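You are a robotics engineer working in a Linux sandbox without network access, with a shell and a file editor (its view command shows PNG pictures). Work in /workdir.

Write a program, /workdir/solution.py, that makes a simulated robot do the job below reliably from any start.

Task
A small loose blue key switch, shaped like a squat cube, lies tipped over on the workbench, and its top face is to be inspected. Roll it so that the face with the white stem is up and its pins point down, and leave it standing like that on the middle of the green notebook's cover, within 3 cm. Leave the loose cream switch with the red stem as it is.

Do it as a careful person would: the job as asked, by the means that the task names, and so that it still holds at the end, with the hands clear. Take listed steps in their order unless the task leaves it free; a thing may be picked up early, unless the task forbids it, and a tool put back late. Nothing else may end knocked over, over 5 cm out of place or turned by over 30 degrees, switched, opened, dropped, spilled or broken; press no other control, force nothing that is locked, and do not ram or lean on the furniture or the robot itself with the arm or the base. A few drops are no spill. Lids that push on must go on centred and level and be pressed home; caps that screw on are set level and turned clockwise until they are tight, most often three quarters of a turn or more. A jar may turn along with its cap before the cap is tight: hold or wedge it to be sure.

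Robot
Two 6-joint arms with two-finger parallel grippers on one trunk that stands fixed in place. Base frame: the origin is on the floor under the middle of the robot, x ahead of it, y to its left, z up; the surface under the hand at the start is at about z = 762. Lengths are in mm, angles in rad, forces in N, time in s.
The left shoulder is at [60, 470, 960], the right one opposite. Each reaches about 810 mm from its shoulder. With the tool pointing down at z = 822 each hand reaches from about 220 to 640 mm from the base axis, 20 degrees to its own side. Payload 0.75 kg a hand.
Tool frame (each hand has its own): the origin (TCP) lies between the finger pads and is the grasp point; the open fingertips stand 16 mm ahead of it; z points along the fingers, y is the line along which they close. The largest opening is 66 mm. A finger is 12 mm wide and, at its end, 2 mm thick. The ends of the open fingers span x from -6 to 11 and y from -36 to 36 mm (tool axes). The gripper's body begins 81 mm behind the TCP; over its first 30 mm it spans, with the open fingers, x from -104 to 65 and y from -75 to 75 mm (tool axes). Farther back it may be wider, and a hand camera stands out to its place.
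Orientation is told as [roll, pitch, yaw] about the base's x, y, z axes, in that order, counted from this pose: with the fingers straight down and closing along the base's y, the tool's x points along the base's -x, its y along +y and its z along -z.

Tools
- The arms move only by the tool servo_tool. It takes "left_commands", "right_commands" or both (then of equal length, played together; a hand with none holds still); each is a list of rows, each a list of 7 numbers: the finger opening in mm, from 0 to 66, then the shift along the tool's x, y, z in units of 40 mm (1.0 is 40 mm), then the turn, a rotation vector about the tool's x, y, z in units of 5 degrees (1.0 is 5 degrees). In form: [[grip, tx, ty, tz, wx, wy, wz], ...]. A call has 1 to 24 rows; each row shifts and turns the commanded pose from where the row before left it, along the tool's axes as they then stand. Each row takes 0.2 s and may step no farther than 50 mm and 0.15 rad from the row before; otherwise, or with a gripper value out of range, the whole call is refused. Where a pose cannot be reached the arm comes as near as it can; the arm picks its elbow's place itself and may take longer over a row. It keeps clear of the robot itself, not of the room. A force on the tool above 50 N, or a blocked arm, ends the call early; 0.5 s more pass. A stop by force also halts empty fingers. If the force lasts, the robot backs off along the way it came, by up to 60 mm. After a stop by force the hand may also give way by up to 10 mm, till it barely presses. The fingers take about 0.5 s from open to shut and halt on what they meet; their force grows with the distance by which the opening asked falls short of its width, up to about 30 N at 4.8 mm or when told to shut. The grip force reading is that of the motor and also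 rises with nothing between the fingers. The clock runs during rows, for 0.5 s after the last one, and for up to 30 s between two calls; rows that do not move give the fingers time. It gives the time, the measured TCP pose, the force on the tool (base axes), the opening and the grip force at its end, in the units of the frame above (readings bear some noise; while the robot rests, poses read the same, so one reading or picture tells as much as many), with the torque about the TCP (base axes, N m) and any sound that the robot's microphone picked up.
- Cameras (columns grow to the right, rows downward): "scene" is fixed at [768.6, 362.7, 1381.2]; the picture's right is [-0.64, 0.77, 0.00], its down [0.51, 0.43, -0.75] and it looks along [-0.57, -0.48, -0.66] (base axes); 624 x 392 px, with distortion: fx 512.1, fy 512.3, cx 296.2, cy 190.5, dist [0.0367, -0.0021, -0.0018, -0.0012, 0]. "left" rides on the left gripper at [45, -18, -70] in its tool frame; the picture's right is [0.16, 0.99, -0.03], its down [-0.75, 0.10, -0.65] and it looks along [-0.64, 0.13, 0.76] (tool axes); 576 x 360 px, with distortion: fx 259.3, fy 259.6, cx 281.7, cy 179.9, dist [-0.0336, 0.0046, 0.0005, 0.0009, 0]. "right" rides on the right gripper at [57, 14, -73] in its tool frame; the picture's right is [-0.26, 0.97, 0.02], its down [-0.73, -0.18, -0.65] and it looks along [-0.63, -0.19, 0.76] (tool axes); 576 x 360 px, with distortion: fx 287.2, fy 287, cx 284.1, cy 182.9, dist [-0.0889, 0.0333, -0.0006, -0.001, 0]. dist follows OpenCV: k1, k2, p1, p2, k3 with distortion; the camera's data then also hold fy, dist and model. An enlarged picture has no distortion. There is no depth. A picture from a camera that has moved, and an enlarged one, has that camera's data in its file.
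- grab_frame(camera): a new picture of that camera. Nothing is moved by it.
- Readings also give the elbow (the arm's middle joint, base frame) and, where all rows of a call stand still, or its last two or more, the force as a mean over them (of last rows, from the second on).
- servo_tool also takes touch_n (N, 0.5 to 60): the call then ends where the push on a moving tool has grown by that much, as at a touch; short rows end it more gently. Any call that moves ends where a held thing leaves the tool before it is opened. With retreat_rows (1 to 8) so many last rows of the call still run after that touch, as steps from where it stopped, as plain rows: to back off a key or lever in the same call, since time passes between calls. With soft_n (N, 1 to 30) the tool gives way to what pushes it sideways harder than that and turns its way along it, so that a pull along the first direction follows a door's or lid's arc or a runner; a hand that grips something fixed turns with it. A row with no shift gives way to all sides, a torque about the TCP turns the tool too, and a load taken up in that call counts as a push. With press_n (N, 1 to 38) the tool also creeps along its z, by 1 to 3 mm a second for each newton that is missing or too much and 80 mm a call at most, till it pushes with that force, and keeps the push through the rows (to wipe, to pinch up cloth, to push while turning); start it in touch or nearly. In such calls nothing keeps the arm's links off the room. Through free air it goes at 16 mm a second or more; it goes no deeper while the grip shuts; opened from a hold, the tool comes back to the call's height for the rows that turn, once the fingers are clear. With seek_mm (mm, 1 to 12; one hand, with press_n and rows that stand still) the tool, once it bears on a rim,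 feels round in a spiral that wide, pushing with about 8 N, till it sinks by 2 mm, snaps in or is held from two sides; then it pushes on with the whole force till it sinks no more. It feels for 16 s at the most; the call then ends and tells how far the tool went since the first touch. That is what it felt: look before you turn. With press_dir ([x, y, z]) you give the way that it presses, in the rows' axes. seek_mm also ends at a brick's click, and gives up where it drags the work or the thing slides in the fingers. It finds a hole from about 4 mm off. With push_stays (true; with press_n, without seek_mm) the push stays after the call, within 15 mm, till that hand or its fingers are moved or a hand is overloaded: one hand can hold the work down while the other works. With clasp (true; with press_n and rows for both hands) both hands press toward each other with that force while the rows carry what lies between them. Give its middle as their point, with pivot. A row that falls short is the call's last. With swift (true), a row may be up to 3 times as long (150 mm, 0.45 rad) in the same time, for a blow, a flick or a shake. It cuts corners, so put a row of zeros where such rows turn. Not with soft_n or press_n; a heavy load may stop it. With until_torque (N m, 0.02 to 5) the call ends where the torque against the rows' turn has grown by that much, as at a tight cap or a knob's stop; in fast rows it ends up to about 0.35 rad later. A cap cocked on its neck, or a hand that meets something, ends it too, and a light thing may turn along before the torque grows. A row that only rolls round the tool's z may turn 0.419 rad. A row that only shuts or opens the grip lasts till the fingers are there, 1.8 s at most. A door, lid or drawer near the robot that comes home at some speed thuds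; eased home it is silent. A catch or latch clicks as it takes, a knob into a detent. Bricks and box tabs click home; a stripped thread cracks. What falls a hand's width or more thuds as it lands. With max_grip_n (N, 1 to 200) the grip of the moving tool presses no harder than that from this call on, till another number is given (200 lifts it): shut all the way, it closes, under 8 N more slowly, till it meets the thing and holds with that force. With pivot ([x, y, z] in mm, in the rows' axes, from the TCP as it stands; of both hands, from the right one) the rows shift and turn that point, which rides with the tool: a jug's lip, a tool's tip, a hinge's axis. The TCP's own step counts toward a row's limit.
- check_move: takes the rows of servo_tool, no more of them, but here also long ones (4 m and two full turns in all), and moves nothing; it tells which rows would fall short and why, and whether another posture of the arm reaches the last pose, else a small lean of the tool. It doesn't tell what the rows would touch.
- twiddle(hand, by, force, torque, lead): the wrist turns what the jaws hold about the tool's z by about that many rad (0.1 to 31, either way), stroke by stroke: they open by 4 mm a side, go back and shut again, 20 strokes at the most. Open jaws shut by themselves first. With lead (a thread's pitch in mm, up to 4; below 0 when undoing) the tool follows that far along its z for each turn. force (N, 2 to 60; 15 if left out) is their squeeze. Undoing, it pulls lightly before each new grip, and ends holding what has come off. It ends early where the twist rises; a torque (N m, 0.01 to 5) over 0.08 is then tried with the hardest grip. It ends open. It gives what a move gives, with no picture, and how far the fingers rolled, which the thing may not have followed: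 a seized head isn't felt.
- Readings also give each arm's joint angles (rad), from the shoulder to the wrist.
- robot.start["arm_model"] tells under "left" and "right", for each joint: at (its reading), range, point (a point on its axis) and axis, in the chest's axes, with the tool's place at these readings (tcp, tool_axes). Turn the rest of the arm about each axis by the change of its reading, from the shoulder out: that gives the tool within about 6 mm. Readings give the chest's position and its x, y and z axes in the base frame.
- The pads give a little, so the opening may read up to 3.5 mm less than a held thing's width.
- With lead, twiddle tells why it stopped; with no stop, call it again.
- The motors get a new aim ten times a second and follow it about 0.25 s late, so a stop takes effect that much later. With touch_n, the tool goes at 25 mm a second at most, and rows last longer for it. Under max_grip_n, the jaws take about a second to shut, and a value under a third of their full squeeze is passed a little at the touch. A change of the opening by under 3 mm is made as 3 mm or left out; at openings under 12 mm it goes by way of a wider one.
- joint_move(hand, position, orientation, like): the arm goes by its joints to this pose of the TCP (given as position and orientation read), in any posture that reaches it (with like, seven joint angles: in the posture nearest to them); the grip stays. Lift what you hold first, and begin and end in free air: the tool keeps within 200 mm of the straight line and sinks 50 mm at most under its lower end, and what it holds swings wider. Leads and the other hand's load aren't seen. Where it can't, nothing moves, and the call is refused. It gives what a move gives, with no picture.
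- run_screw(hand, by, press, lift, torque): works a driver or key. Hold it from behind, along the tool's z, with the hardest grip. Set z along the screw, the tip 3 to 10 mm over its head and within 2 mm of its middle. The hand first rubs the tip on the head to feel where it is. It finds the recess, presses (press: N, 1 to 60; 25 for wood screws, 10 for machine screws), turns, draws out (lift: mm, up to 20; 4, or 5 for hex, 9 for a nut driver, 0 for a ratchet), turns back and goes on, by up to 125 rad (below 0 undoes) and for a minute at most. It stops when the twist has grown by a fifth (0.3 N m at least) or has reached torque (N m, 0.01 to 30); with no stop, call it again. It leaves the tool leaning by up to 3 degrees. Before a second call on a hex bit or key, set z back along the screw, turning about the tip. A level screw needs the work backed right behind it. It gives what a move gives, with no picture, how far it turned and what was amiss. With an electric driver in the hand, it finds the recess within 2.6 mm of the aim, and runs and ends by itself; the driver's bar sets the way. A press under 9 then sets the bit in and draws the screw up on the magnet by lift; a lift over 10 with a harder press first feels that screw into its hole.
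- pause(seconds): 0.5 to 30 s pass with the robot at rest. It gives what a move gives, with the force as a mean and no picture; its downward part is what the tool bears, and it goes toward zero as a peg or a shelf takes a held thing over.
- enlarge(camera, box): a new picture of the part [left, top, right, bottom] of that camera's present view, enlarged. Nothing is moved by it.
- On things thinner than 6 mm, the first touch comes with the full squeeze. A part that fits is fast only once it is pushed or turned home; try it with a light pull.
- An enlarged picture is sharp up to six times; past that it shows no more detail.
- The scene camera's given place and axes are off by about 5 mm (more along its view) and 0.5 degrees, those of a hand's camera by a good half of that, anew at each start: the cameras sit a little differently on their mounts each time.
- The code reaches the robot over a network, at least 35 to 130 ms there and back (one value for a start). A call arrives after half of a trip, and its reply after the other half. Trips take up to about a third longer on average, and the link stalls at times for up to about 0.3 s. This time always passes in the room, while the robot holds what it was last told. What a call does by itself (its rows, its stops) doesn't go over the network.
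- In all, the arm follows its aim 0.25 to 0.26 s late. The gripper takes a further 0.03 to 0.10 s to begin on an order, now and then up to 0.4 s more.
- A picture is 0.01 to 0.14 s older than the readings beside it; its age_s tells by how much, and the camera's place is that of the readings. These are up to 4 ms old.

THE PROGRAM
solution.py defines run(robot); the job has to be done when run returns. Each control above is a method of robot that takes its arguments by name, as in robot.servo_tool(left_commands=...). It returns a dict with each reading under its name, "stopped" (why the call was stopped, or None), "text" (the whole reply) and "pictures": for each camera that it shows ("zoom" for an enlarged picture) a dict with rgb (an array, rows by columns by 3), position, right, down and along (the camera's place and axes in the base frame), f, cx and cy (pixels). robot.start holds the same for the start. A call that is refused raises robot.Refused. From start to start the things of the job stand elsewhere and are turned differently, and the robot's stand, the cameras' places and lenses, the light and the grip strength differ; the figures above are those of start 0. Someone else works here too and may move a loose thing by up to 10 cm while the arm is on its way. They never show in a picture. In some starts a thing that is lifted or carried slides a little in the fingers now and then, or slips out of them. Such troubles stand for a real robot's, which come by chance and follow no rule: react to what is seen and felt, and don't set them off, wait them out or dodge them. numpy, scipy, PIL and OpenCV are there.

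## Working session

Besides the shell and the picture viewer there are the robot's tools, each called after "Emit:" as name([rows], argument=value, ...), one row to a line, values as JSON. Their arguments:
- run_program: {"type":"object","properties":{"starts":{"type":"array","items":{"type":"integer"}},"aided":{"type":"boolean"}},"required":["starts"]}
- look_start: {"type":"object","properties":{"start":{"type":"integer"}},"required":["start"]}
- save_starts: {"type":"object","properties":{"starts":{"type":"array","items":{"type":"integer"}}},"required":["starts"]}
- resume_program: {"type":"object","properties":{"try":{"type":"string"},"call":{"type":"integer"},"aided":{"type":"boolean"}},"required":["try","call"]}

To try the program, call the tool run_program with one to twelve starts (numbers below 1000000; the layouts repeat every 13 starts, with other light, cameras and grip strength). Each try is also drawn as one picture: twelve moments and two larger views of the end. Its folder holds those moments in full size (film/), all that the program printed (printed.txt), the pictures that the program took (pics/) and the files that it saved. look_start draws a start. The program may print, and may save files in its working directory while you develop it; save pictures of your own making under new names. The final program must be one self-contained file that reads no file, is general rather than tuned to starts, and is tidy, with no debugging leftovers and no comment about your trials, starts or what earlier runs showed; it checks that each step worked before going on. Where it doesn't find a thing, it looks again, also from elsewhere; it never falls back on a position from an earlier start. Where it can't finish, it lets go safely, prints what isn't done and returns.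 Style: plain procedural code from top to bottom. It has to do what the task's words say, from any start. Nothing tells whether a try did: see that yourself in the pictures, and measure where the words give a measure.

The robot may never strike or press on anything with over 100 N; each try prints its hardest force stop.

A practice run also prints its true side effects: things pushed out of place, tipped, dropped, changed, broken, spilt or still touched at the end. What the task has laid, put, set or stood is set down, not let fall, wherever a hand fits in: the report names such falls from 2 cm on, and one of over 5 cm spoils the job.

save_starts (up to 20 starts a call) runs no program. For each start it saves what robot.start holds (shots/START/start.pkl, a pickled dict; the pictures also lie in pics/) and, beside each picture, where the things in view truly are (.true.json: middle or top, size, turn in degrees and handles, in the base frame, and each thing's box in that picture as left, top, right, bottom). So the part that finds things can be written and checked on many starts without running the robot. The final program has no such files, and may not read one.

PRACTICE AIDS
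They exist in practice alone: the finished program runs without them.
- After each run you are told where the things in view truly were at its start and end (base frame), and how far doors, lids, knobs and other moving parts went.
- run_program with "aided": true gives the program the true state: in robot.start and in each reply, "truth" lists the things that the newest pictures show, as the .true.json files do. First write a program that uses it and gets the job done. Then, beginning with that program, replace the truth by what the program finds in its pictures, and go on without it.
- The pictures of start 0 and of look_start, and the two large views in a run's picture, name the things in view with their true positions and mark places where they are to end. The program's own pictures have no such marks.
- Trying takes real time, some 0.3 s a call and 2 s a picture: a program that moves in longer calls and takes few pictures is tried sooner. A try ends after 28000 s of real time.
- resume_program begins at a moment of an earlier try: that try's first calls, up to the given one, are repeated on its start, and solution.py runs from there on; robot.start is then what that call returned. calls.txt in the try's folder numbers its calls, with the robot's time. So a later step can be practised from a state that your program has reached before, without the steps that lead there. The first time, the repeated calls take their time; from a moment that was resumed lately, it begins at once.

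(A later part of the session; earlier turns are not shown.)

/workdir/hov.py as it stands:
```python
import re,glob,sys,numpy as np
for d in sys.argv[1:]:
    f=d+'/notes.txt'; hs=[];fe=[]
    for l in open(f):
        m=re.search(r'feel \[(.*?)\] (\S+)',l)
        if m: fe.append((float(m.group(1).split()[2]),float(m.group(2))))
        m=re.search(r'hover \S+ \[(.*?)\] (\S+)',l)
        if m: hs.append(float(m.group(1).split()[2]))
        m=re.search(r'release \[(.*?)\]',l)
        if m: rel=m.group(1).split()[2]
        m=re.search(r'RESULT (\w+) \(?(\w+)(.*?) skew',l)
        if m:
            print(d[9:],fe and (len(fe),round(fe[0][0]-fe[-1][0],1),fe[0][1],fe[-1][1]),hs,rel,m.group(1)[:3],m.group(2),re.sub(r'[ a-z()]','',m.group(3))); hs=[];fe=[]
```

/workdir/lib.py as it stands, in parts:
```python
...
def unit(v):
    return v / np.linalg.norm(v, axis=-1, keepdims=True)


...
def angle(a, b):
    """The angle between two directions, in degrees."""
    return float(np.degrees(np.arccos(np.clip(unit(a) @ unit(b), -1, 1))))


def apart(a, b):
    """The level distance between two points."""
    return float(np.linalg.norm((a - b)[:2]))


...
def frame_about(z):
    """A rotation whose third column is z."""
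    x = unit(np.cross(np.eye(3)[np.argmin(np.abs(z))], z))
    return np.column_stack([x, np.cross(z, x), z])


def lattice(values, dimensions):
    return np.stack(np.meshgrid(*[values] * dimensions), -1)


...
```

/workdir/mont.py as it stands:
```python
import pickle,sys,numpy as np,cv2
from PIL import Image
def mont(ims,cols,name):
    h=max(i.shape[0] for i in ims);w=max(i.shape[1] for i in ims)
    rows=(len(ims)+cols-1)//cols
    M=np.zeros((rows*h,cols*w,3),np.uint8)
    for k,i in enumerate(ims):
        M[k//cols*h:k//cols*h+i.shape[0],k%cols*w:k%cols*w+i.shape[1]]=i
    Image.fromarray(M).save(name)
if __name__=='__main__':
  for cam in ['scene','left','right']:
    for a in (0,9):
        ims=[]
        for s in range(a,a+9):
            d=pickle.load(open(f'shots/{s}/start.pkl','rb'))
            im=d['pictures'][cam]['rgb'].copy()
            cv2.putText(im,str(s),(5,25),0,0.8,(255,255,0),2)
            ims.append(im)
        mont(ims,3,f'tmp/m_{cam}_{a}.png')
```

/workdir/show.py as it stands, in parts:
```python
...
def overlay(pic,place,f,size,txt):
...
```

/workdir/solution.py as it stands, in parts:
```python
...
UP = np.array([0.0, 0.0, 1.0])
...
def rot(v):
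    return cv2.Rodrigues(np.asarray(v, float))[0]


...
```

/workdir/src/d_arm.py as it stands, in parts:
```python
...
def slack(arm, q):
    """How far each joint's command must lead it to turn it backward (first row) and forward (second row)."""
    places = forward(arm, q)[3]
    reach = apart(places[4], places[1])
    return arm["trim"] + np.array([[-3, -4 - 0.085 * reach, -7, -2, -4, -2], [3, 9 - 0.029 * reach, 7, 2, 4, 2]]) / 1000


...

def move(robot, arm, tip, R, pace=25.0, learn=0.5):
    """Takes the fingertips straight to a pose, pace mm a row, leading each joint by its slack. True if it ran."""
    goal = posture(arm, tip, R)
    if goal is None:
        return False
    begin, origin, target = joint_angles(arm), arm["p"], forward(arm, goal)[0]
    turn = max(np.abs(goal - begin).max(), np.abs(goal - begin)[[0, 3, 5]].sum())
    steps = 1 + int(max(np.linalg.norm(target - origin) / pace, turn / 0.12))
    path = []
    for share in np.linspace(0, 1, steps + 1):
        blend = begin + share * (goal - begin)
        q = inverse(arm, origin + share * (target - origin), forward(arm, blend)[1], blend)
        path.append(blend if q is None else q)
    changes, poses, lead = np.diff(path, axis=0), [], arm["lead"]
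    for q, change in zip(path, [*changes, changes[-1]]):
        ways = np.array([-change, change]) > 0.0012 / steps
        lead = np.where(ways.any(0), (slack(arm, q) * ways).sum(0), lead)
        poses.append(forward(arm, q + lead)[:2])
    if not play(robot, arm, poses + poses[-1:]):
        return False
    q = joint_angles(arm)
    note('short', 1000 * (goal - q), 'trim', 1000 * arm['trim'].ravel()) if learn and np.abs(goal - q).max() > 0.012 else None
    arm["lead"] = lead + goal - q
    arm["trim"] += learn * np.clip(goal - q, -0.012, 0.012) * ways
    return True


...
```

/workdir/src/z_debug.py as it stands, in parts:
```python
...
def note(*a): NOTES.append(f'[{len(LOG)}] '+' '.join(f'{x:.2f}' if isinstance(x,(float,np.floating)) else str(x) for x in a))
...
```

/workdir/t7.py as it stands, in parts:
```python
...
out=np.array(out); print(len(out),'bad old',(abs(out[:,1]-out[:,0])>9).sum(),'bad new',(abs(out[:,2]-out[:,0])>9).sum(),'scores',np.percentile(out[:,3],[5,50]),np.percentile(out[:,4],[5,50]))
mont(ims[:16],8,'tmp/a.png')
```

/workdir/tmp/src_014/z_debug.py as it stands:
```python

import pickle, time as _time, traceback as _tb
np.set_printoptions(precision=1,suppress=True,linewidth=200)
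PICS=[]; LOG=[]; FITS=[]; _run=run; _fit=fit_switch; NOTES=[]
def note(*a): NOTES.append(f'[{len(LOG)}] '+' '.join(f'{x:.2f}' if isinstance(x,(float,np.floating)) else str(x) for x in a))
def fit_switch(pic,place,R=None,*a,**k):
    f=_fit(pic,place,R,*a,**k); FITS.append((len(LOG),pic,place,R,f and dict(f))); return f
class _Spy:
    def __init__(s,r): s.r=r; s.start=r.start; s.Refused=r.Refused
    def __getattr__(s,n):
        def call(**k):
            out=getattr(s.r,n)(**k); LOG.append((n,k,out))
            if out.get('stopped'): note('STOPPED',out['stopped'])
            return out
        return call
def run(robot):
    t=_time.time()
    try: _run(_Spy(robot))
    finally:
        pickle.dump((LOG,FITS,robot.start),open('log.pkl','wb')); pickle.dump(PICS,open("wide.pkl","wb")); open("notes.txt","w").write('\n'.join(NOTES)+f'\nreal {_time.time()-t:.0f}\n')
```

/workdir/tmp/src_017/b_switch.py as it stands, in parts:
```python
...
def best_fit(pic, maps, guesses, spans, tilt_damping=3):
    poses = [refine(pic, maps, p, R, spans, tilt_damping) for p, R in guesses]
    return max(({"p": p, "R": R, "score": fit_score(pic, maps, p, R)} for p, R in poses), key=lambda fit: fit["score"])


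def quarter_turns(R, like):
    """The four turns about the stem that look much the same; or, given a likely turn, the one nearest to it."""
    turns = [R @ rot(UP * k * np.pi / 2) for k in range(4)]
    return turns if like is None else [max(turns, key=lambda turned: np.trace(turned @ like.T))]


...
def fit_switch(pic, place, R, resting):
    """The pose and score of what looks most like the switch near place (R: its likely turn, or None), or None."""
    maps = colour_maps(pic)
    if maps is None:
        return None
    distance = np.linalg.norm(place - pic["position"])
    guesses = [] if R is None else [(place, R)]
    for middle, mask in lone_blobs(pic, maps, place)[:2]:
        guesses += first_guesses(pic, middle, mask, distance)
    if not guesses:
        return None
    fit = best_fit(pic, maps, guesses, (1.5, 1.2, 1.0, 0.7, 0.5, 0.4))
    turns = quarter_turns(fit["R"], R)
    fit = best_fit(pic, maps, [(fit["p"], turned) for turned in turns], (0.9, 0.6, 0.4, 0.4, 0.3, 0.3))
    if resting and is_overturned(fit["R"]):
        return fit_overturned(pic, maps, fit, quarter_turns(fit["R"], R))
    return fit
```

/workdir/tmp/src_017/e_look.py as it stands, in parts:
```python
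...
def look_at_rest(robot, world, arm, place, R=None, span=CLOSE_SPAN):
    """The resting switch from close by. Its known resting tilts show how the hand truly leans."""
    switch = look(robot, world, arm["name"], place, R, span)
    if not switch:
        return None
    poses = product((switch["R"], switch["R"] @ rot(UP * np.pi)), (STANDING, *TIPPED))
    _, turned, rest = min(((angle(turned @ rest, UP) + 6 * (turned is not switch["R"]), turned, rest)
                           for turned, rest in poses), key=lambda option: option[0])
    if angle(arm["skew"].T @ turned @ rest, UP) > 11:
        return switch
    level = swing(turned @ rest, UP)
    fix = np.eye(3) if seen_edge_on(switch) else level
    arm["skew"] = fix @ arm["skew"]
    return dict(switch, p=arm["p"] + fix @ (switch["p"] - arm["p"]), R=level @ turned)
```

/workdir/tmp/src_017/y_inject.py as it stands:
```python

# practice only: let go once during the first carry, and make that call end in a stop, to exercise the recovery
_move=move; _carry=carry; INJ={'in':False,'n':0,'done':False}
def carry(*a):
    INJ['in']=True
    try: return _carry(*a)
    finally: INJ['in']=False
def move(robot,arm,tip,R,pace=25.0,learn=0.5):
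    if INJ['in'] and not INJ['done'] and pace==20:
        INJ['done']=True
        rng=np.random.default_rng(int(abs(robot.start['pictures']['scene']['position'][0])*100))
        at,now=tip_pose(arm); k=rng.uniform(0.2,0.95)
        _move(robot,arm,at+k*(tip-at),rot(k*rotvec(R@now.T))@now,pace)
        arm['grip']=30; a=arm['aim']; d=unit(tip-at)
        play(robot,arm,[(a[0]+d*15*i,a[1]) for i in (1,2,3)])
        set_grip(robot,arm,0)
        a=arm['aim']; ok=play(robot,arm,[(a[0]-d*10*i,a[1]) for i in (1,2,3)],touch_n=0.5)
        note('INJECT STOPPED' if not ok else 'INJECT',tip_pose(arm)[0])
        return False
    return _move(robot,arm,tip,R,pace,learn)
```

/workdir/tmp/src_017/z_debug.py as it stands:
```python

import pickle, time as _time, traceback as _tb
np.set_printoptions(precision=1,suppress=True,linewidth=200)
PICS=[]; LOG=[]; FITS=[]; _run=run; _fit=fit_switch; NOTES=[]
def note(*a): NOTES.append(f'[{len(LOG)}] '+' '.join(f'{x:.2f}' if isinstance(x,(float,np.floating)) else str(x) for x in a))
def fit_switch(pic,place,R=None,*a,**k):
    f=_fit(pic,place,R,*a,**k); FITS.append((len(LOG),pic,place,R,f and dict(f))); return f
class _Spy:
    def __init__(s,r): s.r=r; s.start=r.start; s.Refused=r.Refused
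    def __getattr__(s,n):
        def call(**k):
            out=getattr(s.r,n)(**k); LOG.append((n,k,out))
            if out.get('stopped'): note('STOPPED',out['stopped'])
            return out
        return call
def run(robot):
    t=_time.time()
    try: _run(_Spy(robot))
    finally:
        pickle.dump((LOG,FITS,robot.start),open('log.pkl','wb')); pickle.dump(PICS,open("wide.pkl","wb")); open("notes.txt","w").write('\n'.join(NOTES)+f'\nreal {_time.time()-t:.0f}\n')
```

Emit:
run_program(starts=[400,401,402,403,404,405])

```text
start 400: the program ran to its end; ended at 64 s after 48 calls; force stops 0; side effects: none; picture: runs/022_start400/film.png
truly, at the start (base frame, mm): spare low key switch middle [275.0, -140.0, 758.0], turned 25.0 degrees; notebook middle [308.0, -380.0, 759.0], turned 173.0 degrees; alcohol bottle cap middle [444.0, -532.0, 871.0], turned -9.0 degrees; key stem middle [393.0, 204.0, 768.0], slid to -0.0 (shut 0.0, open 4.0); row four number one low key switch middle [559.0, 40.0, 768.0], turned 57.0 degrees; alcohol bottle middle [444.0, -532.0, 814.0], turned -9.0 degrees; spare key switch middle [393.0, 204.0, 760.0], turned -34.0 degrees; row four number two low key switch middle [569.0, 55.0, 768.0], turned 57.0 degrees; row three number one key switch middle [580.0, 37.0, 766.0], turned 57.0 degrees; row four number three low key switch middle [579.0, 70.0, 768.0], turned 57.0 degrees; row two number one key switch middle [593.0, 23.0, 766.0], turned 57.0 degrees; row wire middle [561.0, 120.0, 756.0], turned -94.0 degrees; row three number two key switch middle [595.0, 60.0, 766.0], turned 57.0 degrees; row four number four low key switch middle [589.0, 86.0, 768.0], turned 57.0 degrees; row one number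 one key switch middle [605.0, 10.0, 766.0], turned 57.0 degrees; row two number two key switch middle [605.0, 42.0, 766.0], turned 57.0 degrees
truly, at the end (base frame, mm): spare low key switch middle [307.0, -380.0, 771.0], turned -64.0 degrees; notebook middle [308.0, -380.0, 759.0], turned 173.0 degrees; alcohol bottle cap middle [444.0, -532.0, 871.0], turned -9.0 degrees; key stem middle [307.0, -380.0, 777.0], slid to -0.0 (shut 0.0, open 3.0); alcohol bottle middle [444.0, -532.0, 814.0], turned -9.0 degrees; key stem middle [393.0, 204.0, 768.0], slid to -0.0 (shut 0.0, open 4.0); spare key switch middle [393.0, 204.0, 760.0], turned -34.0 degrees; black test lead middle [570.0, -398.0, 760.0]; red test lead middle [579.0, -521.0, 760.0]
truly, parts that move: key stem slides from 0 (shut) to 4 (open) mm: -0 at the start, -0 to -0 on the way, -0 at the end; key stem slides from 0 (shut) to 3 (open) mm: -0 at the start, -0 to -0 on the way, -0 at the end; multimeter dial turns from 0 (shut) to 120 (open) degrees: 0 at the start, 0 to 0 on the way, 0 at the end
The blue switch stands, stem up, on the middle of the notebook's cover.

start 401: the program ran to its end; ended at 67 s after 47 calls; force stops 0; side effects: none; picture: runs/022_start401/film.png
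truly, at the start (base frame, mm): spare low key switch middle [384.0, -24.0, 759.0], turned 49.0 degrees; notebook middle [456.0, -298.0, 760.0], turned 21.0 degrees; alcohol bottle cap middle [404.0, -552.0, 872.0], turned 136.0 degrees; alcohol bottle middle [404.0, -552.0, 815.0], turned 136.0 degrees; key stem middle [384.0, -25.0, 765.0], slid to -0.0 (shut 0.0, open 3.0); black test lead middle [651.0, -385.0, 761.0]; red test lead middle [684.0, -530.0, 761.0]; spare key switch middle [483.0, 191.0, 761.0], turned -48.0 degrees; test lead plug middle [772.0, -462.0, 795.0], turned -93.0 degrees; test lead plug middle [771.0, -492.0, 795.0], turned -93.0 degrees; diode tray middle [726.0, -234.0, 761.0], turned -93.0 degrees; flux brush middle [662.0, -673.0, 762.0], turned 35.0 degrees; test probe middle [794.0, -318.0, 760.0], turned -4.0 degrees; row four number one low key switch middle [623.0, 73.0, 769.0], turned 32.0 degrees; multimeter dial middle [822.0, -479.0, 790.0], turned to 0.0 degrees (shut 0.0, open 120.0)
truly, at the end (base frame, mm): spare low key switch middle [458.0, -299.0, 772.0], turned -55.0 degrees; notebook middle [456.0, -298.0, 760.0], turned 21.0 degrees; alcohol bottle cap middle [404.0, -552.0, 872.0], turned 136.0 degrees; alcohol bottle middle [404.0, -552.0, 815.0], turned 136.0 degrees; key stem middle [458.0, -299.0, 778.0], slid to -0.0 (shut 0.0, open 3.0); spare key switch middle [483.0, 191.0, 761.0], turned -48.0 degrees; black test lead middle [651.0, -385.0, 761.0]
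truly, parts that move: key stem slides from 0 (shut) to 3 (open) mm: -0 at the start, -0 to -0 on the way, -0 at the end; multimeter dial turns from 0 (shut) to 120 (open) degrees: 0 at the start, 0 to 0 on the way, 0 at the end
The blue switch stands, stem up, on the middle of the notebook's cover.

start 402: the program ran to its end; ended at 64 s after 47 calls; force stops 0; side effects: none; picture: runs/022_start402/film.png
truly, at the start (base frame, mm): spare low key switch middle [301.0, 138.0, 767.0], turned -17.0 degrees; notebook middle [374.0, -109.0, 768.0], turned 88.0 degrees; key stem middle [394.0, 173.0, 778.0], slid to -0.0 (shut 0.0, open 4.0); spare key switch middle [394.0, 173.0, 769.0], turned -34.0 degrees; row wire middle [556.0, 101.0, 765.0], turned -87.0 degrees; row wire middle [566.0, 104.0, 765.0], turned -87.0 degrees; row wire middle [574.0, 125.0, 765.0], turned -87.0 degrees; row wire middle [583.0, 136.0, 765.0], turned -87.0 degrees; row four number one low key switch middle [554.0, 40.0, 777.0], turned 48.0 degrees; row four number two low key switch middle [566.0, 53.0, 777.0], turned 48.0 degrees; row four number three low key switch middle [578.0, 67.0, 777.0], turned 48.0 degrees; row four number four low key switch middle [591.0, 80.0, 777.0], turned 48.0 degrees; row four number five low key switch middle [603.0, 94.0, 777.0], turned 48.0 degrees; row three number one key switch middle [574.0, 34.0, 776.0], turned 48.0 degrees; row three number two key switch middle [592.0, 55.0, 776.0], turned 48.0 degrees; row four number six low key switch middle [615.0, 108.0, 777.0], turned 48.0 degrees
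truly, at the end (base frame, mm): spare low key switch middle [374.0, -108.0, 780.0], turned -15.0 degrees; notebook middle [374.0, -109.0, 768.0], turned 88.0 degrees; alcohol bottle cap middle [532.0, -441.0, 880.0], turned -97.0 degrees; alcohol bottle middle [532.0, -441.0, 823.0], turned -97.0 degrees; key stem middle [394.0, 173.0, 778.0], slid to -0.0 (shut 0.0, open 4.0); spare key switch middle [394.0, 173.0, 769.0], turned -34.0 degrees; soldering iron cord middle [596.0, 544.0, 767.0]; key stem middle [374.0, -108.0, 786.0], slid to -0.0 (shut 0.0, open 3.0); red test lead middle [655.0, -551.0, 769.0]; iron stand middle [663.0, 444.0, 786.0], turned -87.0 degrees
truly, parts that move: key stem slides from 0 (shut) to 4 (open) mm: -0 at the start, -0 to -0 on the way, -0 at the end; key stem slides from 0 (shut) to 3 (open) mm: -0 at the start, -0 to -0 on the way, -0 at the end
The blue switch stands, stem up, on the middle of the notebook's cover.

start 403: the program ran to its end; ended at 132 s after 107 calls; force stops 0; side effects: none; picture: runs/022_start403/film.png
truly, at the start (base frame, mm): spare low key switch middle [437.0, 180.0, 767.0], turned -24.0 degrees; notebook middle [399.0, -94.0, 768.0], turned -7.0 degrees; key stem middle [436.0, 177.0, 773.0], slid to -0.0 (shut 0.0, open 3.0); key stem middle [366.0, 364.0, 778.0], slid to -0.0 (shut 0.0, open 4.0); spare key switch middle [366.0, 364.0, 769.0], turned -96.0 degrees; row four number seven low key switch middle [587.0, 301.0, 777.0], turned 116.0 degrees; row four number eight low key switch middle [579.0, 318.0, 777.0], turned 116.0 degrees; row four number six low key switch middle [595.0, 285.0, 777.0], turned 116.0 degrees; row four number nine low key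 switch middle [571.0, 334.0, 777.0], turned 116.0 degrees; row four number five low key switch middle [603.0, 269.0, 777.0], turned 116.0 degrees; row four number ten low key switch middle [563.0, 351.0, 777.0], turned 116.0 degrees; row four number four low key switch middle [612.0, 252.0, 777.0], turned 116.0 degrees; row four number three low key switch middle [620.0, 236.0, 777.0], turned 116.0 degrees; row four number two low key switch middle [628.0, 220.0, 777.0], turned 116.0 degrees; row three number six key switch middle [603.0, 310.0, 776.0], turned 116.0 degrees; row three number seven key switch middle [595.0, 326.0, 776.0], turned 116.0 degrees
truly, at the end (base frame, mm): spare low key switch middle [403.0, -96.0, 780.0], turned -24.0 degrees; notebook middle [399.0, -94.0, 768.0], turned -7.0 degrees; alcohol bottle cap middle [479.0, -492.0, 880.0], turned 26.0 degrees; key stem middle [366.0, 364.0, 778.0], slid to -0.0 (shut 0.0, open 4.0); spare key switch middle [366.0, 364.0, 769.0], turned -96.0 degrees; alcohol bottle middle [479.0, -492.0, 823.0], turned 26.0 degrees; row four number ten low key switch middle [563.0, 351.0, 777.0], turned 116.0 degrees; row three number nine key switch middle [579.0, 359.0, 776.0], turned 116.0 degrees; row four number nine low key switch middle [571.0, 334.0, 777.0], turned 116.0 degrees; row two number ten key switch middle [591.0, 375.0, 776.0], turned 116.0 degrees; row three number eight key switch middle [587.0, 342.0, 776.0], turned 116.0 degrees; row four number eight low key switch middle [579.0, 318.0, 777.0], turned 116.0 degrees; row two number nine key switch middle [599.0, 359.0, 776.0], turned 116.0 degrees; row one number ten key switch middle [612.0, 375.0, 776.0], turned 116.0 degrees; row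 three number seven key switch middle [595.0, 326.0, 776.0], turned 116.0 degrees; row four number seven low key switch middle [587.0, 301.0, 777.0], turned 116.0 degrees
truly, parts that move: key stem slides from 0 (shut) to 3 (open) mm: -0 at the start, -0 to -0 on the way, -0 at the end; key stem slides from 0 (shut) to 4 (open) mm: -0 at the start, -0 to -0 on the way, -0 at the end
The blue switch stands, stem up, on the middle of the notebook's cover.

start 404: the program ran to its end; ended at 149 s after 115 calls; force stops 0; side effects: none; picture: runs/022_start404/film.png
truly, at the start (base frame, mm): spare low key switch middle [509.0, 90.0, 758.0], turned -18.0 degrees; notebook middle [364.0, -121.0, 759.0], turned 17.0 degrees; key stem middle [424.0, 164.0, 769.0], slid to -0.0 (shut 0.0, open 4.0); spare key switch middle [424.0, 164.0, 760.0], turned -38.0 degrees; key stem middle [509.0, 89.0, 764.0], slid to -0.0 (shut 0.0, open 3.0); row four number one low key switch middle [554.0, 30.0, 768.0], turned 39.0 degrees; row four number two low key switch middle [568.0, 42.0, 768.0], turned 39.0 degrees; row four number three low key switch middle [582.0, 53.0, 768.0], turned 39.0 degrees; row three number one key switch middle [572.0, 22.0, 767.0], turned 39.0 degrees; row four number four low key switch middle [596.0, 65.0, 768.0], turned 39.0 degrees; row one number one key switch middle [588.0, -13.0, 767.0], turned 39.0 degrees; row two number one key switch middle [580.0, 4.0, 767.0], turned 39.0 degrees; row three number two key switch middle [594.0, 39.0, 767.0], turned 39.0 degrees; row four number five low key switch middle [610.0, 76.0, 768.0], turned 39.0 degrees; row three number three key switch middle [608.0, 51.0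, 767.0], turned 39.0 degrees; row two number two key switch middle [598.0, 19.0, 767.0], turned 39.0 degrees
truly, at the end (base frame, mm): spare low key switch middle [365.0, -117.0, 771.0], turned -79.0 degrees; notebook middle [364.0, -121.0, 759.0], turned 17.0 degrees; alcohol bottle cap middle [460.0, -483.0, 871.0], turned -103.0 degrees; alcohol bottle middle [460.0, -483.0, 814.0], turned -103.0 degrees; black test lead middle [610.0, -444.0, 760.0]; spare key switch middle [424.0, 164.0, 760.0], turned -38.0 degrees; red test lead middle [605.0, -550.0, 760.0]; key stem middle [365.0, -117.0, 777.0], slid to -0.0 (shut 0.0, open 3.0); diode tray middle [614.0, -279.0, 760.0], turned -94.0 degrees
truly, parts that move: key stem slides from 0 (shut) to 4 (open) mm: -0 at the start, -0 to -0 on the way, -0 at the end; key stem slides from 0 (shut) to 3 (open) mm: -0 at the start, -0 to -0 on the way, -0 at the end
The blue switch stands, stem up, on the middle of the notebook's cover.

start 405: the program ran to its end; ended at 65 s after 48 calls; force stops 0; side effects: none; picture: runs/022_start405/film.png
truly, at the start (base frame, mm): spare low key switch middle [302.0, -162.0, 763.0], turned 152.0 degrees; notebook middle [422.0, -328.0, 764.0], turned -19.0 degrees; key stem middle [302.0, -162.0, 769.0], slid to -0.0 (shut 0.0, open 3.0); alcohol bottle cap middle [423.0, -563.0, 876.0], turned 9.0 degrees; alcohol bottle middle [423.0, -563.0, 819.0], turned 9.0 degrees; spare key switch middle [449.0, 141.0, 765.0], turned -47.0 degrees; black test lead middle [650.0, -481.0, 765.0]; row four number one low key switch middle [634.0, -37.0, 773.0], turned 81.0 degrees; row four number two low key switch middle [637.0, -19.0, 773.0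], turned 81.0 degrees; row four number three low key switch middle [639.0, -1.0, 773.0], turned 81.0 degrees; red test lead middle [619.0, -617.0, 765.0]; row four number four low key switch middle [642.0, 17.0, 773.0], turned 81.0 degrees; diode tray middle [692.0, -285.0, 765.0], turned -93.0 degrees; row three number one key switch middle [653.0, -31.0, 772.0], turned 81.0 degrees; row four number five low key switch middle [645.0, 35.0, 773.0], turned 81.0 degrees; row three number two key switch middle [658.0, -4.0, 772.0], turned 81.0 degrees
truly, at the end (base frame, mm): spare low key switch middle [423.0, -333.0, 776.0], turned 153.0 degrees; notebook middle [422.0, -328.0, 764.0], turned -19.0 degrees; alcohol bottle middle [423.0, -563.0, 819.0], turned 9.0 degrees; key stem middle [423.0, -332.0, 782.0], slid to -0.0 (shut 0.0, open 3.0); red test lead middle [619.0, -617.0, 765.0]; spare key switch middle [449.0, 141.0, 765.0], turned -47.0 degrees; black test lead middle [650.0, -481.0, 765.0]
truly, parts that move: key stem slides from 0 (shut) to 3 (open) mm: -0 at the start, -0 to -0 on the way, -0 at the end
The blue switch stands, stem up, on the middle of the notebook's cover.
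```

```bash
cd /workdir && export OMP_NUM_THREADS=1 && python3 hov.py runs/022*; cat > slk.py <<'E'
import pickle,glob,sys,numpy as np
import matplotlib; matplotlib.use('Agg'); import matplotlib.pyplot as plt
fig,ax=plt.subplots(2,3,figsize=(15,9)); ax=ax.ravel()
for d in sys.argv[1:]:
    M=pickle.load(open(d+'/moves.pkl','rb'))
    for m in M:
        lead=m['cmd'][-1]-m['q']; ch=m['q']-m['q0']
        com=m['p']-100*m['R'][:,2]
        for j in range(6):
            if abs(ch[j])<0.003: continue
            x=np.cross(com-m['places'][j],[0,0,-1])@m['spins'][j] if j else np.linalg.norm((com-m['places'][1])[:2])
            big=np.abs(ch[:3]).max()>0.12
            ax[j].plot(x,1000*lead[j],('r' if ch[j]>0 else 'b')+('x' if big else '.'),ms=4)
plt.tight_layout(); plt.savefig('tmp/a.png',dpi=70)
E
python3 slk.py runs/022*
```

```text
start400 [] [4.6, 3.6, 1.8] 1.9 mid 3 ,[3.1,-0.1,-0.]
start401 [] [2.2, 2.4, 0.7] 0.7 mid 3 ,[-0.3,-1.,1.]
start402 [] [5.4, 3.7, 0.4] 0.6 mid 3 ,[0.6,-2.6,-0.5]
start403 (13, 9.8, 4.9, 8.9) [3.2, 0.0, 1.3] 2.1 sto 3 ,[3.4,-2.7,-0.5]
start403 [] [6.3, 1.7, 1.0] 0.8 mid 3 ,[1.9,-0.7,-0.8]
start404 (16, 11.2, 4.2, 8.5) [1.9, 1.0, 0.2] 0.6 sto 3 ,[3.3,-5.1,-0.3]
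start404 [] [3.0, 2.6, 1.4] 1.3 mid 18 ,[0.8,-4.8,1.8]
start405 [] [4.2, 3.3, 1.7] 0.7 mid 3 ,[-0.8,-1.5,-0.8]Traceback (most recent call last):
  File "/workdir/slk.py", line 2, in <module>
    import matplotlib; matplotlib.use('Agg'); import matplotlib.pyplot as plt
    ^^^^^^^^^^^^^^^^^
ModuleNotFoundError: No module named 'matplotlib'
```

```bash
cd /workdir && export OMP_NUM_THREADS=1 && cat > slk.py <<'E'
import pickle,glob,sys,numpy as np
np.set_printoptions(precision=3,suppress=True,linewidth=200)
D={}
for di,d in enumerate(sys.argv[1:]):
    M=pickle.load(open(d+'/moves.pkl','rb'))
    for m in M:
        lead=m['cmd'][-1]-m['q']; ch=m['q']-m['q0']
        if np.abs(ch[:3]).max()>0.2 or m['rows']<2: continue
        for j in range(6):
            if abs(ch[j])<0.004: continue
            x=np.cross((m['places'][4] if j<3 else m['p'])-m['places'][j],[0,0,-1])@m['spins'][j] if j else np.linalg.norm((m['places'][4]-m['places'][1])[:2])
            k=int(ch[j]>0)
            D.setdefault((j,k),[]).append((x,1000*lead[j],1000*(m['slack']-m['trim'])[k,j],1000*m['slack'][k,j],2*di+(m['name']=='left')))
for key in sorted(D):
    x,y,m0,m1,g=np.array(D[key]).T
    c=np.polyfit(x,y,1); r=y-np.polyval(c,x)
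    per=[r[g==k].mean() for k in np.unique(g) if (g==k).sum()>2]
    print(key,len(x),f'x {x.min():.0f}..{x.max():.0f} fit {c[1]:.1f}+{c[0]:.4f}x mean {y.mean():.1f} sd {r.std():.1f} between {np.std(per):.1f} | model err {np.mean(y-m0):.1f}±{np.std(y-m0):.1f} trimmed {np.mean(y-m1):.1f}±{np.std(y-m1):.1f}')
E
python3 slk.py runs/022*; awk -F'[][]' '$2>=92' runs/022_start404/notes.txt | cut -c1-170
```

```text
(0, 0) 24 x 297..568 fit 0.2+-0.0053x mean -2.2 sd 1.8 between 0.9 | model err 0.8±1.9 trimmed 0.6±2.1
(0, 1) 27 x 296..569 fit 5.0+-0.0049x mean 2.7 sd 2.0 between 1.7 | model err -0.3±2.0 trimmed -0.5±2.1
(1, 0) 35 x 300..566 fit 1.5+-0.0965x mean -44.8 sd 2.7 between 1.3 | model err -0.0±2.8 trimmed -0.1±3.2
(1, 1) 63 x 296..569 fit 4.2+-0.0180x mean -4.5 sd 2.7 between 1.7 | model err 0.5±2.8 trimmed -0.1±2.6
(2, 0) 49 x 165..298 fit -2.8+-0.0403x mean -13.3 sd 4.6 between 2.6 | model err -6.3±4.7 trimmed 0.3±5.1
(2, 1) 45 x 163..292 fit 10.7+-0.0418x mean 0.1 sd 4.5 between 1.2 | model err -6.9±4.7 trimmed -2.5±4.8
(3, 0) 32 x -37..24 fit -3.1+-0.0063x mean -3.1 sd 3.1 between 1.9 | model err -1.1±3.1 trimmed 0.5±3.6
(3, 1) 40 x -40..25 fit 2.5+-0.0266x mean 2.6 sd 2.9 between 1.7 | model err 0.6±2.9 trimmed -0.8±3.2
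(4, 0) 60 x -37..85 fit -4.1+0.0554x mean -3.7 sd 4.5 between 1.8 | model err 0.3±4.8 trimmed 0.8±5.5
(4, 1) 42 x -31..51 fit 2.5+0.0188x mean 2.6 sd 3.4 between 1.7 | model err -1.4±3.4 trimmed -1.4±4.2
(5, 0) 37 x -0..0 fit -3.1+4.2984x mean -3.1 sd 3.8 between 1.3 | model err -1.1±3.8 trimmed 1.1±4.8
(5, 1) 36 x -0..0 fit 3.6+6.9573x mean 3.6 sd 3.8 between 2.5 | model err 1.6±3.8 trimmed -1.0±4.2
[92] held [-0.8 -0.2 -1.2] up [ 0.3 -0.7] w 14.40 score 0.81 view 28.65
[93] hover 3 [-0.6 -0.7  3. ] -5.20
[94] hover 1.50 [-0.7  0.6  2.6] 3.20
[95] hover 0 [-0.5  1.1  1.4] 5.30
[96] release [-1.   1.5  1.3] up [-0.2  0.1] skew [1.2 0.6]
[99] RESULT middle (18, array([ 0.8, -4.8,  1.8])) skew [-10.8  -1.7]
[104] survey scene [ 369.2 -117.6  768.9] tilt 1.54 score 0.66 cover [ 371.5 -123.   763.6] 0.95 3.00
[104] plan right cost 3.30 pitch/lean [ 0.  -0.1] to [0. 0. 0.]
[108] plan right cost 1.26 pitch/lean [  0.  -13.2] to [0. 0. 0.]
[108] near [ 370.1 -135.6  770.3] tilt 13.46 yaw -81.34 score 0.89 skew [-10.8  -1.7  -0. ]
[110] plan right cost 0.41 pitch/lean [ 0. -1.] to [0. 0. 0.]
[110] near [ 368.3 -117.   770. ] tilt 2.88 yaw -81.18 score 0.84 skew [ 0.6  0.  -0. ]
[110] align [-1.   0.7  0.8] bench 751.83 cover [ 370.6 -122.5  764.8]
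[115] survey scene [ 368.4 -117.1  770.1] tilt 1.77 score 0.66 cover [ 371.1 -122.6  764.8] 0.95 3.00
```

```bash
cd /workdir && export OMP_NUM_THREADS=1 && python3 - <<'E'
import pickle,numpy as np,lib as V,show
from mont import mont
LOG,FITS,st=pickle.load(open('runs/022_start404/log.pkl','rb'))
mont([show.overlay(pic,place,f,380,str(n)) for n,pic,place,R,f in FITS if n in (92,99,110)],3,'tmp/a.png')
E
```

```text
(no output)
```

View /workdir/tmp/a.png

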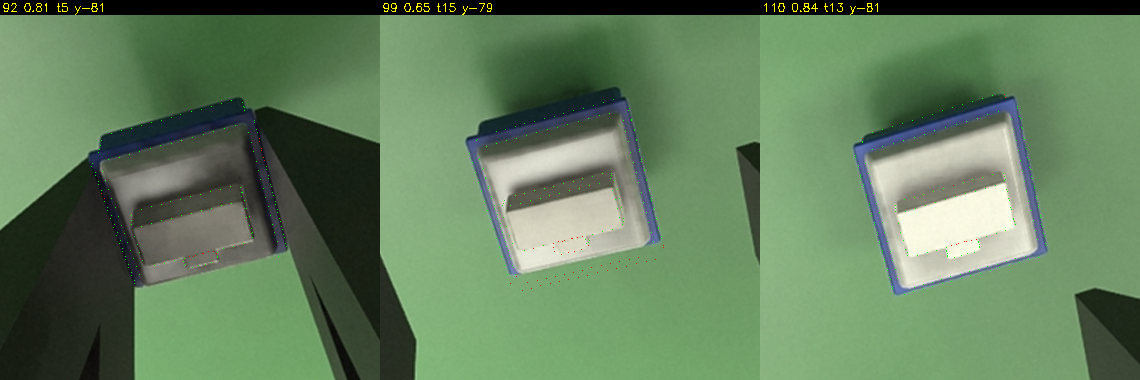

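```bash
cd /workdir && export OMP_NUM_THREADS=1 && cat > t8.py <<'E'
import pickle,glob,numpy as np,lib as V
out=[];sc=[]
for d in sorted(glob.glob('runs/01[2346]*')+glob.glob('runs/022*')):
    LOG,FITS,st=pickle.load(open(d+'/log.pkl','rb'))
    for n,pic,place,R,f in FITS:
        if np.linalg.norm(place-pic['position'])<400:
            out.append((d[5:],n,pic,place,R,f)); sc.append(f['score'] if f else 0)
pickle.dump(out,open('tmp/hand.pkl','wb'))
sc=np.array(sc); print(len(sc),np.percentile(sc,[0,1,2,5,10,25,50,75]).round(2))
print([(o[0],o[1],round(s,2),o[4] is not None) for o,s in zip(out,sc.tolist()) if s<0.68])
E
python3 t8.py
```

```text
746 [0.2 0.5 0.5 0.6 0.6 0.8 0.8 0.9]
[('012_start0', 8, 0.58, False), ('012_start0', 53, 0.65, False), ('012_start1', 7, 0.55, False), ('012_start1', 53, 0.56, False), ('012_start2', 9, 0.58, False), ('012_start3', 8, 0.57, False), ('012_start4', 7, 0.41, False), ('012_start4', 92, 0.59, False), ('012_start7', 7, 0.59, False), ('012_start7', 35, 0.68, True), ('012_start7', 68, 0.53, False), ('012_start7', 139, 0.61, True), ('012_start7', 143, 0.6, True), ('012_start7', 146, 0.62, True), ('013_start10', 7, 0.58, False), ('013_start11', 7, 0.61, False), ('013_start116', 7, 0.53, False), ('013_start12', 7, 0.51, False), ('013_start16', 7, 0.54, False), ('013_start16', 21, 0.55, True), ('013_start16', 23, 0.55, True), ('013_start18', 8, 0.52, False), ('013_start19', 7, 0.61, False), ('013_start19', 52, 0.62, False), ('013_start35', 7, 0.58, False), ('013_start35', 29, 0.51, True), ('013_start35', 32, 0.54, True), ('013_start35', 34, 0.57, True), ('013_start35', 58, 0.58, False), ('013_start35', 75, 0.65, True), ('013_start35', 77, 0.61, True), ('013_start35', 80, 0.67, True), ('013_start36', 48, 0.68, False), ('013_start36', 52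, 0.59, False), ('013_start36', 68, 0.67, True), ('013_start36', 71, 0.57, True), ('013_start36', 75, 0.64, True), ('013_start36', 78, 0.65, True), ('013_start55', 8, 0.6, False), ('013_start8', 7, 0.46, False), ('013_start8', 56, 0.48, False), ('013_start9', 26, 0.52, True), ('013_start9', 29, 0.53, True), ('013_start9', 31, 0.55, True), ('013_start9', 59, 0.62, False), ('013_start9', 78, 0.58, True), ('013_start9', 81, 0.6, True), ('013_start9', 85, 0.68, True), ('014_start200', 7, 0.54, False), ('014_start201', 8, 0.57, False), ('014_start201', 24, 0.6, True), ('014_start202', 8, 0.59, False), ('014_start202', 30, 0.67, True), ('014_start202', 61, 0.62, False), ('014_start202', 83, 0.68, True), ('014_start202', 88, 0.62, True), ('014_start202', 92, 0.64, True), ('014_start202', 95, 0.64, True), ('014_start203', 7, 0.45, False), ('014_start203', 59, 0.5, False), ('014_start204', 29, 0.57, True), ('014_start204', 32, 0.65, True), ('014_start204', 34, 0.59, True), ('014_start204', 58, 0.59, False), ('014_start205', 8, 0.26, False), ('014_start205', 15, 0.23, False), ('014_start205', 22, 0.22, False), ('014_start205', 29, 0.34, False), ('014_start205', 36, 0.34, False), ('014_start205', 43, 0.3, False), ('014_start206', 8, 0.51, False), ('014_start206', 27, 0.68, True), ('014_start206', 34, 0.66, True), ('014_start206', 59, 0.55, False), ('014_start207', 7, 0.57, False), ('014_start208', 7, 0.5, False), ('014_start208', 60, 0.6, False), ('014_start209', 61, 0.5, False), ('014_start209', 85, 0.64, True), ('014_start209', 91, 0.64, True), ('014_start209', 94, 0.63, True), ('014_start209', 96, 0.63, True), ('014_start209', 115, 0.66, False), ('014_start210', 7, 0.56, False), ('014_start210', 29, 0.67, True), ('014_start211', 7, 0.45, False), ('016_start10', 7, 0.59, False),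 ('016_start10', 24, 0.67, True), ('016_start2', 9, 0.6, False), ('016_start2', 30, 0.64, True), ('016_start2', 34, 0.59, True), ('016_start2', 37, 0.62, True), ('022_start400', 9, 0.55, False), ('022_start400', 28, 0.68, True), ('022_start401', 9, 0.51, False), ('022_start402', 9, 0.52, False), ('022_start403', 9, 0.52, False), ('022_start403', 63, 0.64, False), ('022_start404', 9, 0.45, False), ('022_start404', 66, 0.57, False), ('022_start404', 99, 0.65, True), ('022_start404', 107, 0.61, False), ('022_start405', 9, 0.52, False)]
```

```bash
cd /workdir && export OMP_NUM_THREADS=1 && cat > t9.py <<'E'
import pickle,sys,numpy as np,lib as V,show
from mont import mont
from multiprocessing import Pool
H=[h for h in pickle.load(open('tmp/hand.pkl','rb')) if h[4] is not None]
def f(i):
    d,n,pic,place,R,_=H[i]; return V._fit(pic,place,R,False)
if __name__=='__main__':
    F=Pool(2).map(f,range(len(H))); pickle.dump(F,open(sys.argv[1],'wb'))
    sc=np.array([x['score'] if x else 0 for x in F]); print(len(sc),[round(v,2) for v in np.percentile(sc,[0,1,2,5,10,25,50,75]).tolist()])
    dev=np.array([V.angle(x['R'][:,2],h[4][:,2]) for x,h in zip(F,H)])
    print([(H[i][0],H[i][1],round(float(sc[i]),2),round(float(dev[i]))) for i in np.nonzero(dev>5)[0]])
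    mont([show.overlay(H[i][2],H[i][3],F[i],230,f'{H[i][0][9:]}/{H[i][1]} d{dev[i]:.0f}') for i in np.argsort(sc)[:12]],6,'tmp/a.png')
E
python3 t9.py tmp/f0.pkl
```

```text
569 [0.47, 0.57, 0.62, 0.67, 0.71, 0.78, 0.83, 0.88]
[('012_start4', 45, 0.91, 22), ('012_start7', 35, 0.67, 8), ('012_start7', 38, 0.83, 9), ('012_start7', 60, 0.88, 6), ('012_start7', 109, 0.81, 23), ('013_start11', 24, 0.83, 17), ('013_start11', 29, 0.77, 11), ('013_start16', 21, 0.47, 40), ('013_start16', 26, 0.77, 29), ('013_start19', 21, 0.76, 6), ('013_start19', 44, 0.81, 21), ('013_start35', 75, 0.69, 6), ('013_start9', 51, 0.9, 25), ('014_start202', 30, 0.65, 6), ('014_start202', 33, 0.79, 7), ('014_start202', 36, 0.81, 7), ('014_start202', 38, 0.81, 7), ('014_start202', 53, 0.86, 28), ('014_start204', 50, 0.88, 25), ('014_start206', 51, 0.91, 22), ('014_start208', 52, 0.86, 21), ('014_start211', 48, 0.86, 5), ('022_start404', 99, 0.65, 11)]
```

View /workdir/tmp/a.png

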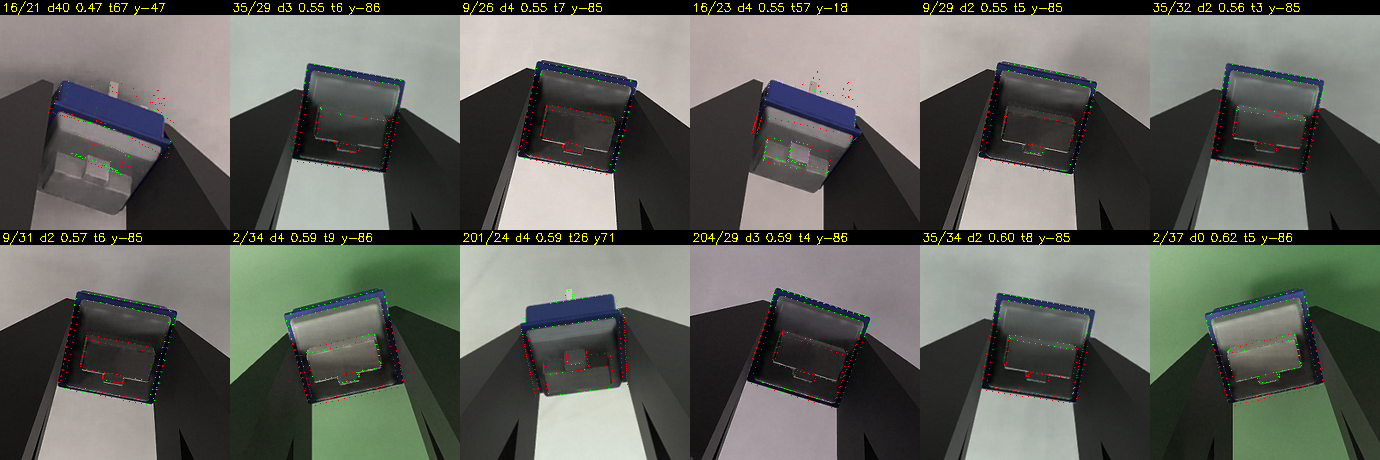

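```bash
cd /workdir && export OMP_NUM_THREADS=1 && python3 - <<'E'
def sub(path,old,new):
    s=open(path).read(); assert s.count(old)==1,(path,old,s.count(old)); open(path,'w').write(s.replace(old,new))
b='src/b_switch.py'
sub(b,'''    turns = quarter_turns(fit["R"], R)
    fit = best_fit(pic, maps, [(fit["p"], turned) for turned in turns], (0.9, 0.6, 0.4, 0.4, 0.3, 0.3))
''','''    guesses = [(fit["p"], turned) for turned in quarter_turns(fit["R"], R)]
    if R is not None:
        shifts = lattice([-1.8, 0, 1.8], 2).reshape(-1, 2) @ frame_about(unit(place - pic["position"]))[:, :2].T
        slid = best_fit(pic, maps, [(place + shift, R) for shift in shifts], (1.5, 1.0, 0.7, 0.5), tilt_damping=1e7)
        guesses.append((slid["p"], slid["R"]))
    fit = best_fit(pic, maps, guesses, (0.9, 0.6, 0.4, 0.4, 0.3, 0.3))
''')
d='src/d_arm.py'
sub(d,'''    reach = apart(places[4], places[1])
    return arm["trim"] + np.array([[-3, -4 - 0.085 * reach, -7, -2, -4, -2], [3, 9 - 0.029 * reach, 7, 2, 4, 2]]) / 1000
''','''    reach, forearm = apart(places[4], places[1]), apart(places[4], places[2])
    return arm["trim"] + np.array([[-2.5, -0.093 * reach, -3 - 0.04 * forearm, -3, -3.5, -3],
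                                   [2.5, 5 - 0.02 * reach, 10 - 0.04 * forearm, 3, 3, 3]]) / 1000
''')
sub(d,'pace=25.0, learn=0.5','pace=25.0, learn=0.3')
E
sed -i 's/learn=0.5/learn=0.3/' src/y_inject.py; sh build.sh; python3 t9.py tmp/f1.pkl
```

```text
569 [0.55, 0.59, 0.62, 0.67, 0.72, 0.78, 0.83, 0.88]
[('012_start4', 45, 0.91, 22), ('012_start7', 35, 0.67, 8), ('012_start7', 38, 0.84, 9), ('012_start7', 60, 0.88, 6), ('012_start7', 109, 0.81, 23), ('013_start11', 24, 0.83, 17), ('013_start11', 29, 0.77, 11), ('013_start16', 26, 0.77, 29), ('013_start19', 21, 0.76, 6), ('013_start19', 44, 0.81, 21), ('013_start35', 75, 0.69, 6), ('013_start9', 51, 0.9, 25), ('014_start202', 30, 0.65, 6), ('014_start202', 33, 0.79, 7), ('014_start202', 36, 0.81, 7), ('014_start202', 38, 0.81, 7), ('014_start202', 53, 0.87, 22), ('014_start204', 50, 0.88, 25), ('014_start206', 51, 0.91, 22), ('014_start208', 52, 0.86, 21), ('014_start211', 48, 0.86, 5)]
```

```bash
cd /workdir && export OMP_NUM_THREADS=1 && python3 - <<'E'
def sub(path,old,new):
    s=open(path).read(); assert s.count(old)==1,(path,old,s.count(old)); open(path,'w').write(s.replace(old,new))
sub('src/e_look.py','''    if angle(arm["skew"].T @ turned @ rest, UP) > 11:
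''','''    if angle(arm["skew"].T @ turned @ rest, UP) > 11 or R is not None and angle(turned @ rest, UP) > 8:
''')
E
cat > src/y_moved.py <<'E'

# practice only: make the first belief stale, as if the switch or the notebook had been moved
_survey=survey; MV={'n':0}
def survey(robot,world):
    sw=_survey(robot,world); MV['n']+=1
    if MV['n']==1 and sw:
        rng=np.random.default_rng(int(abs(robot.start['pictures']['scene']['position'][0])*100))
        d=rot(UP*rng.uniform(1.6,4.7))[:,0]*rng.uniform(20,100); e=rot(UP*rng.uniform(1.6,4.7))[:,0]*rng.uniform(20,100)
        sw['p']=sw['p']+d; world['cover']['p']=world['cover']['p']+e; world['free']=world['free']-e*(world['free'][:,2:]<-5)
        note('INJECT moved',d,e)
    return sw
E
sh build.sh; cat src/[a-g]_*.py src/y_moved.py src/z_debug.py > solution.py
```

```text
(no output)
```

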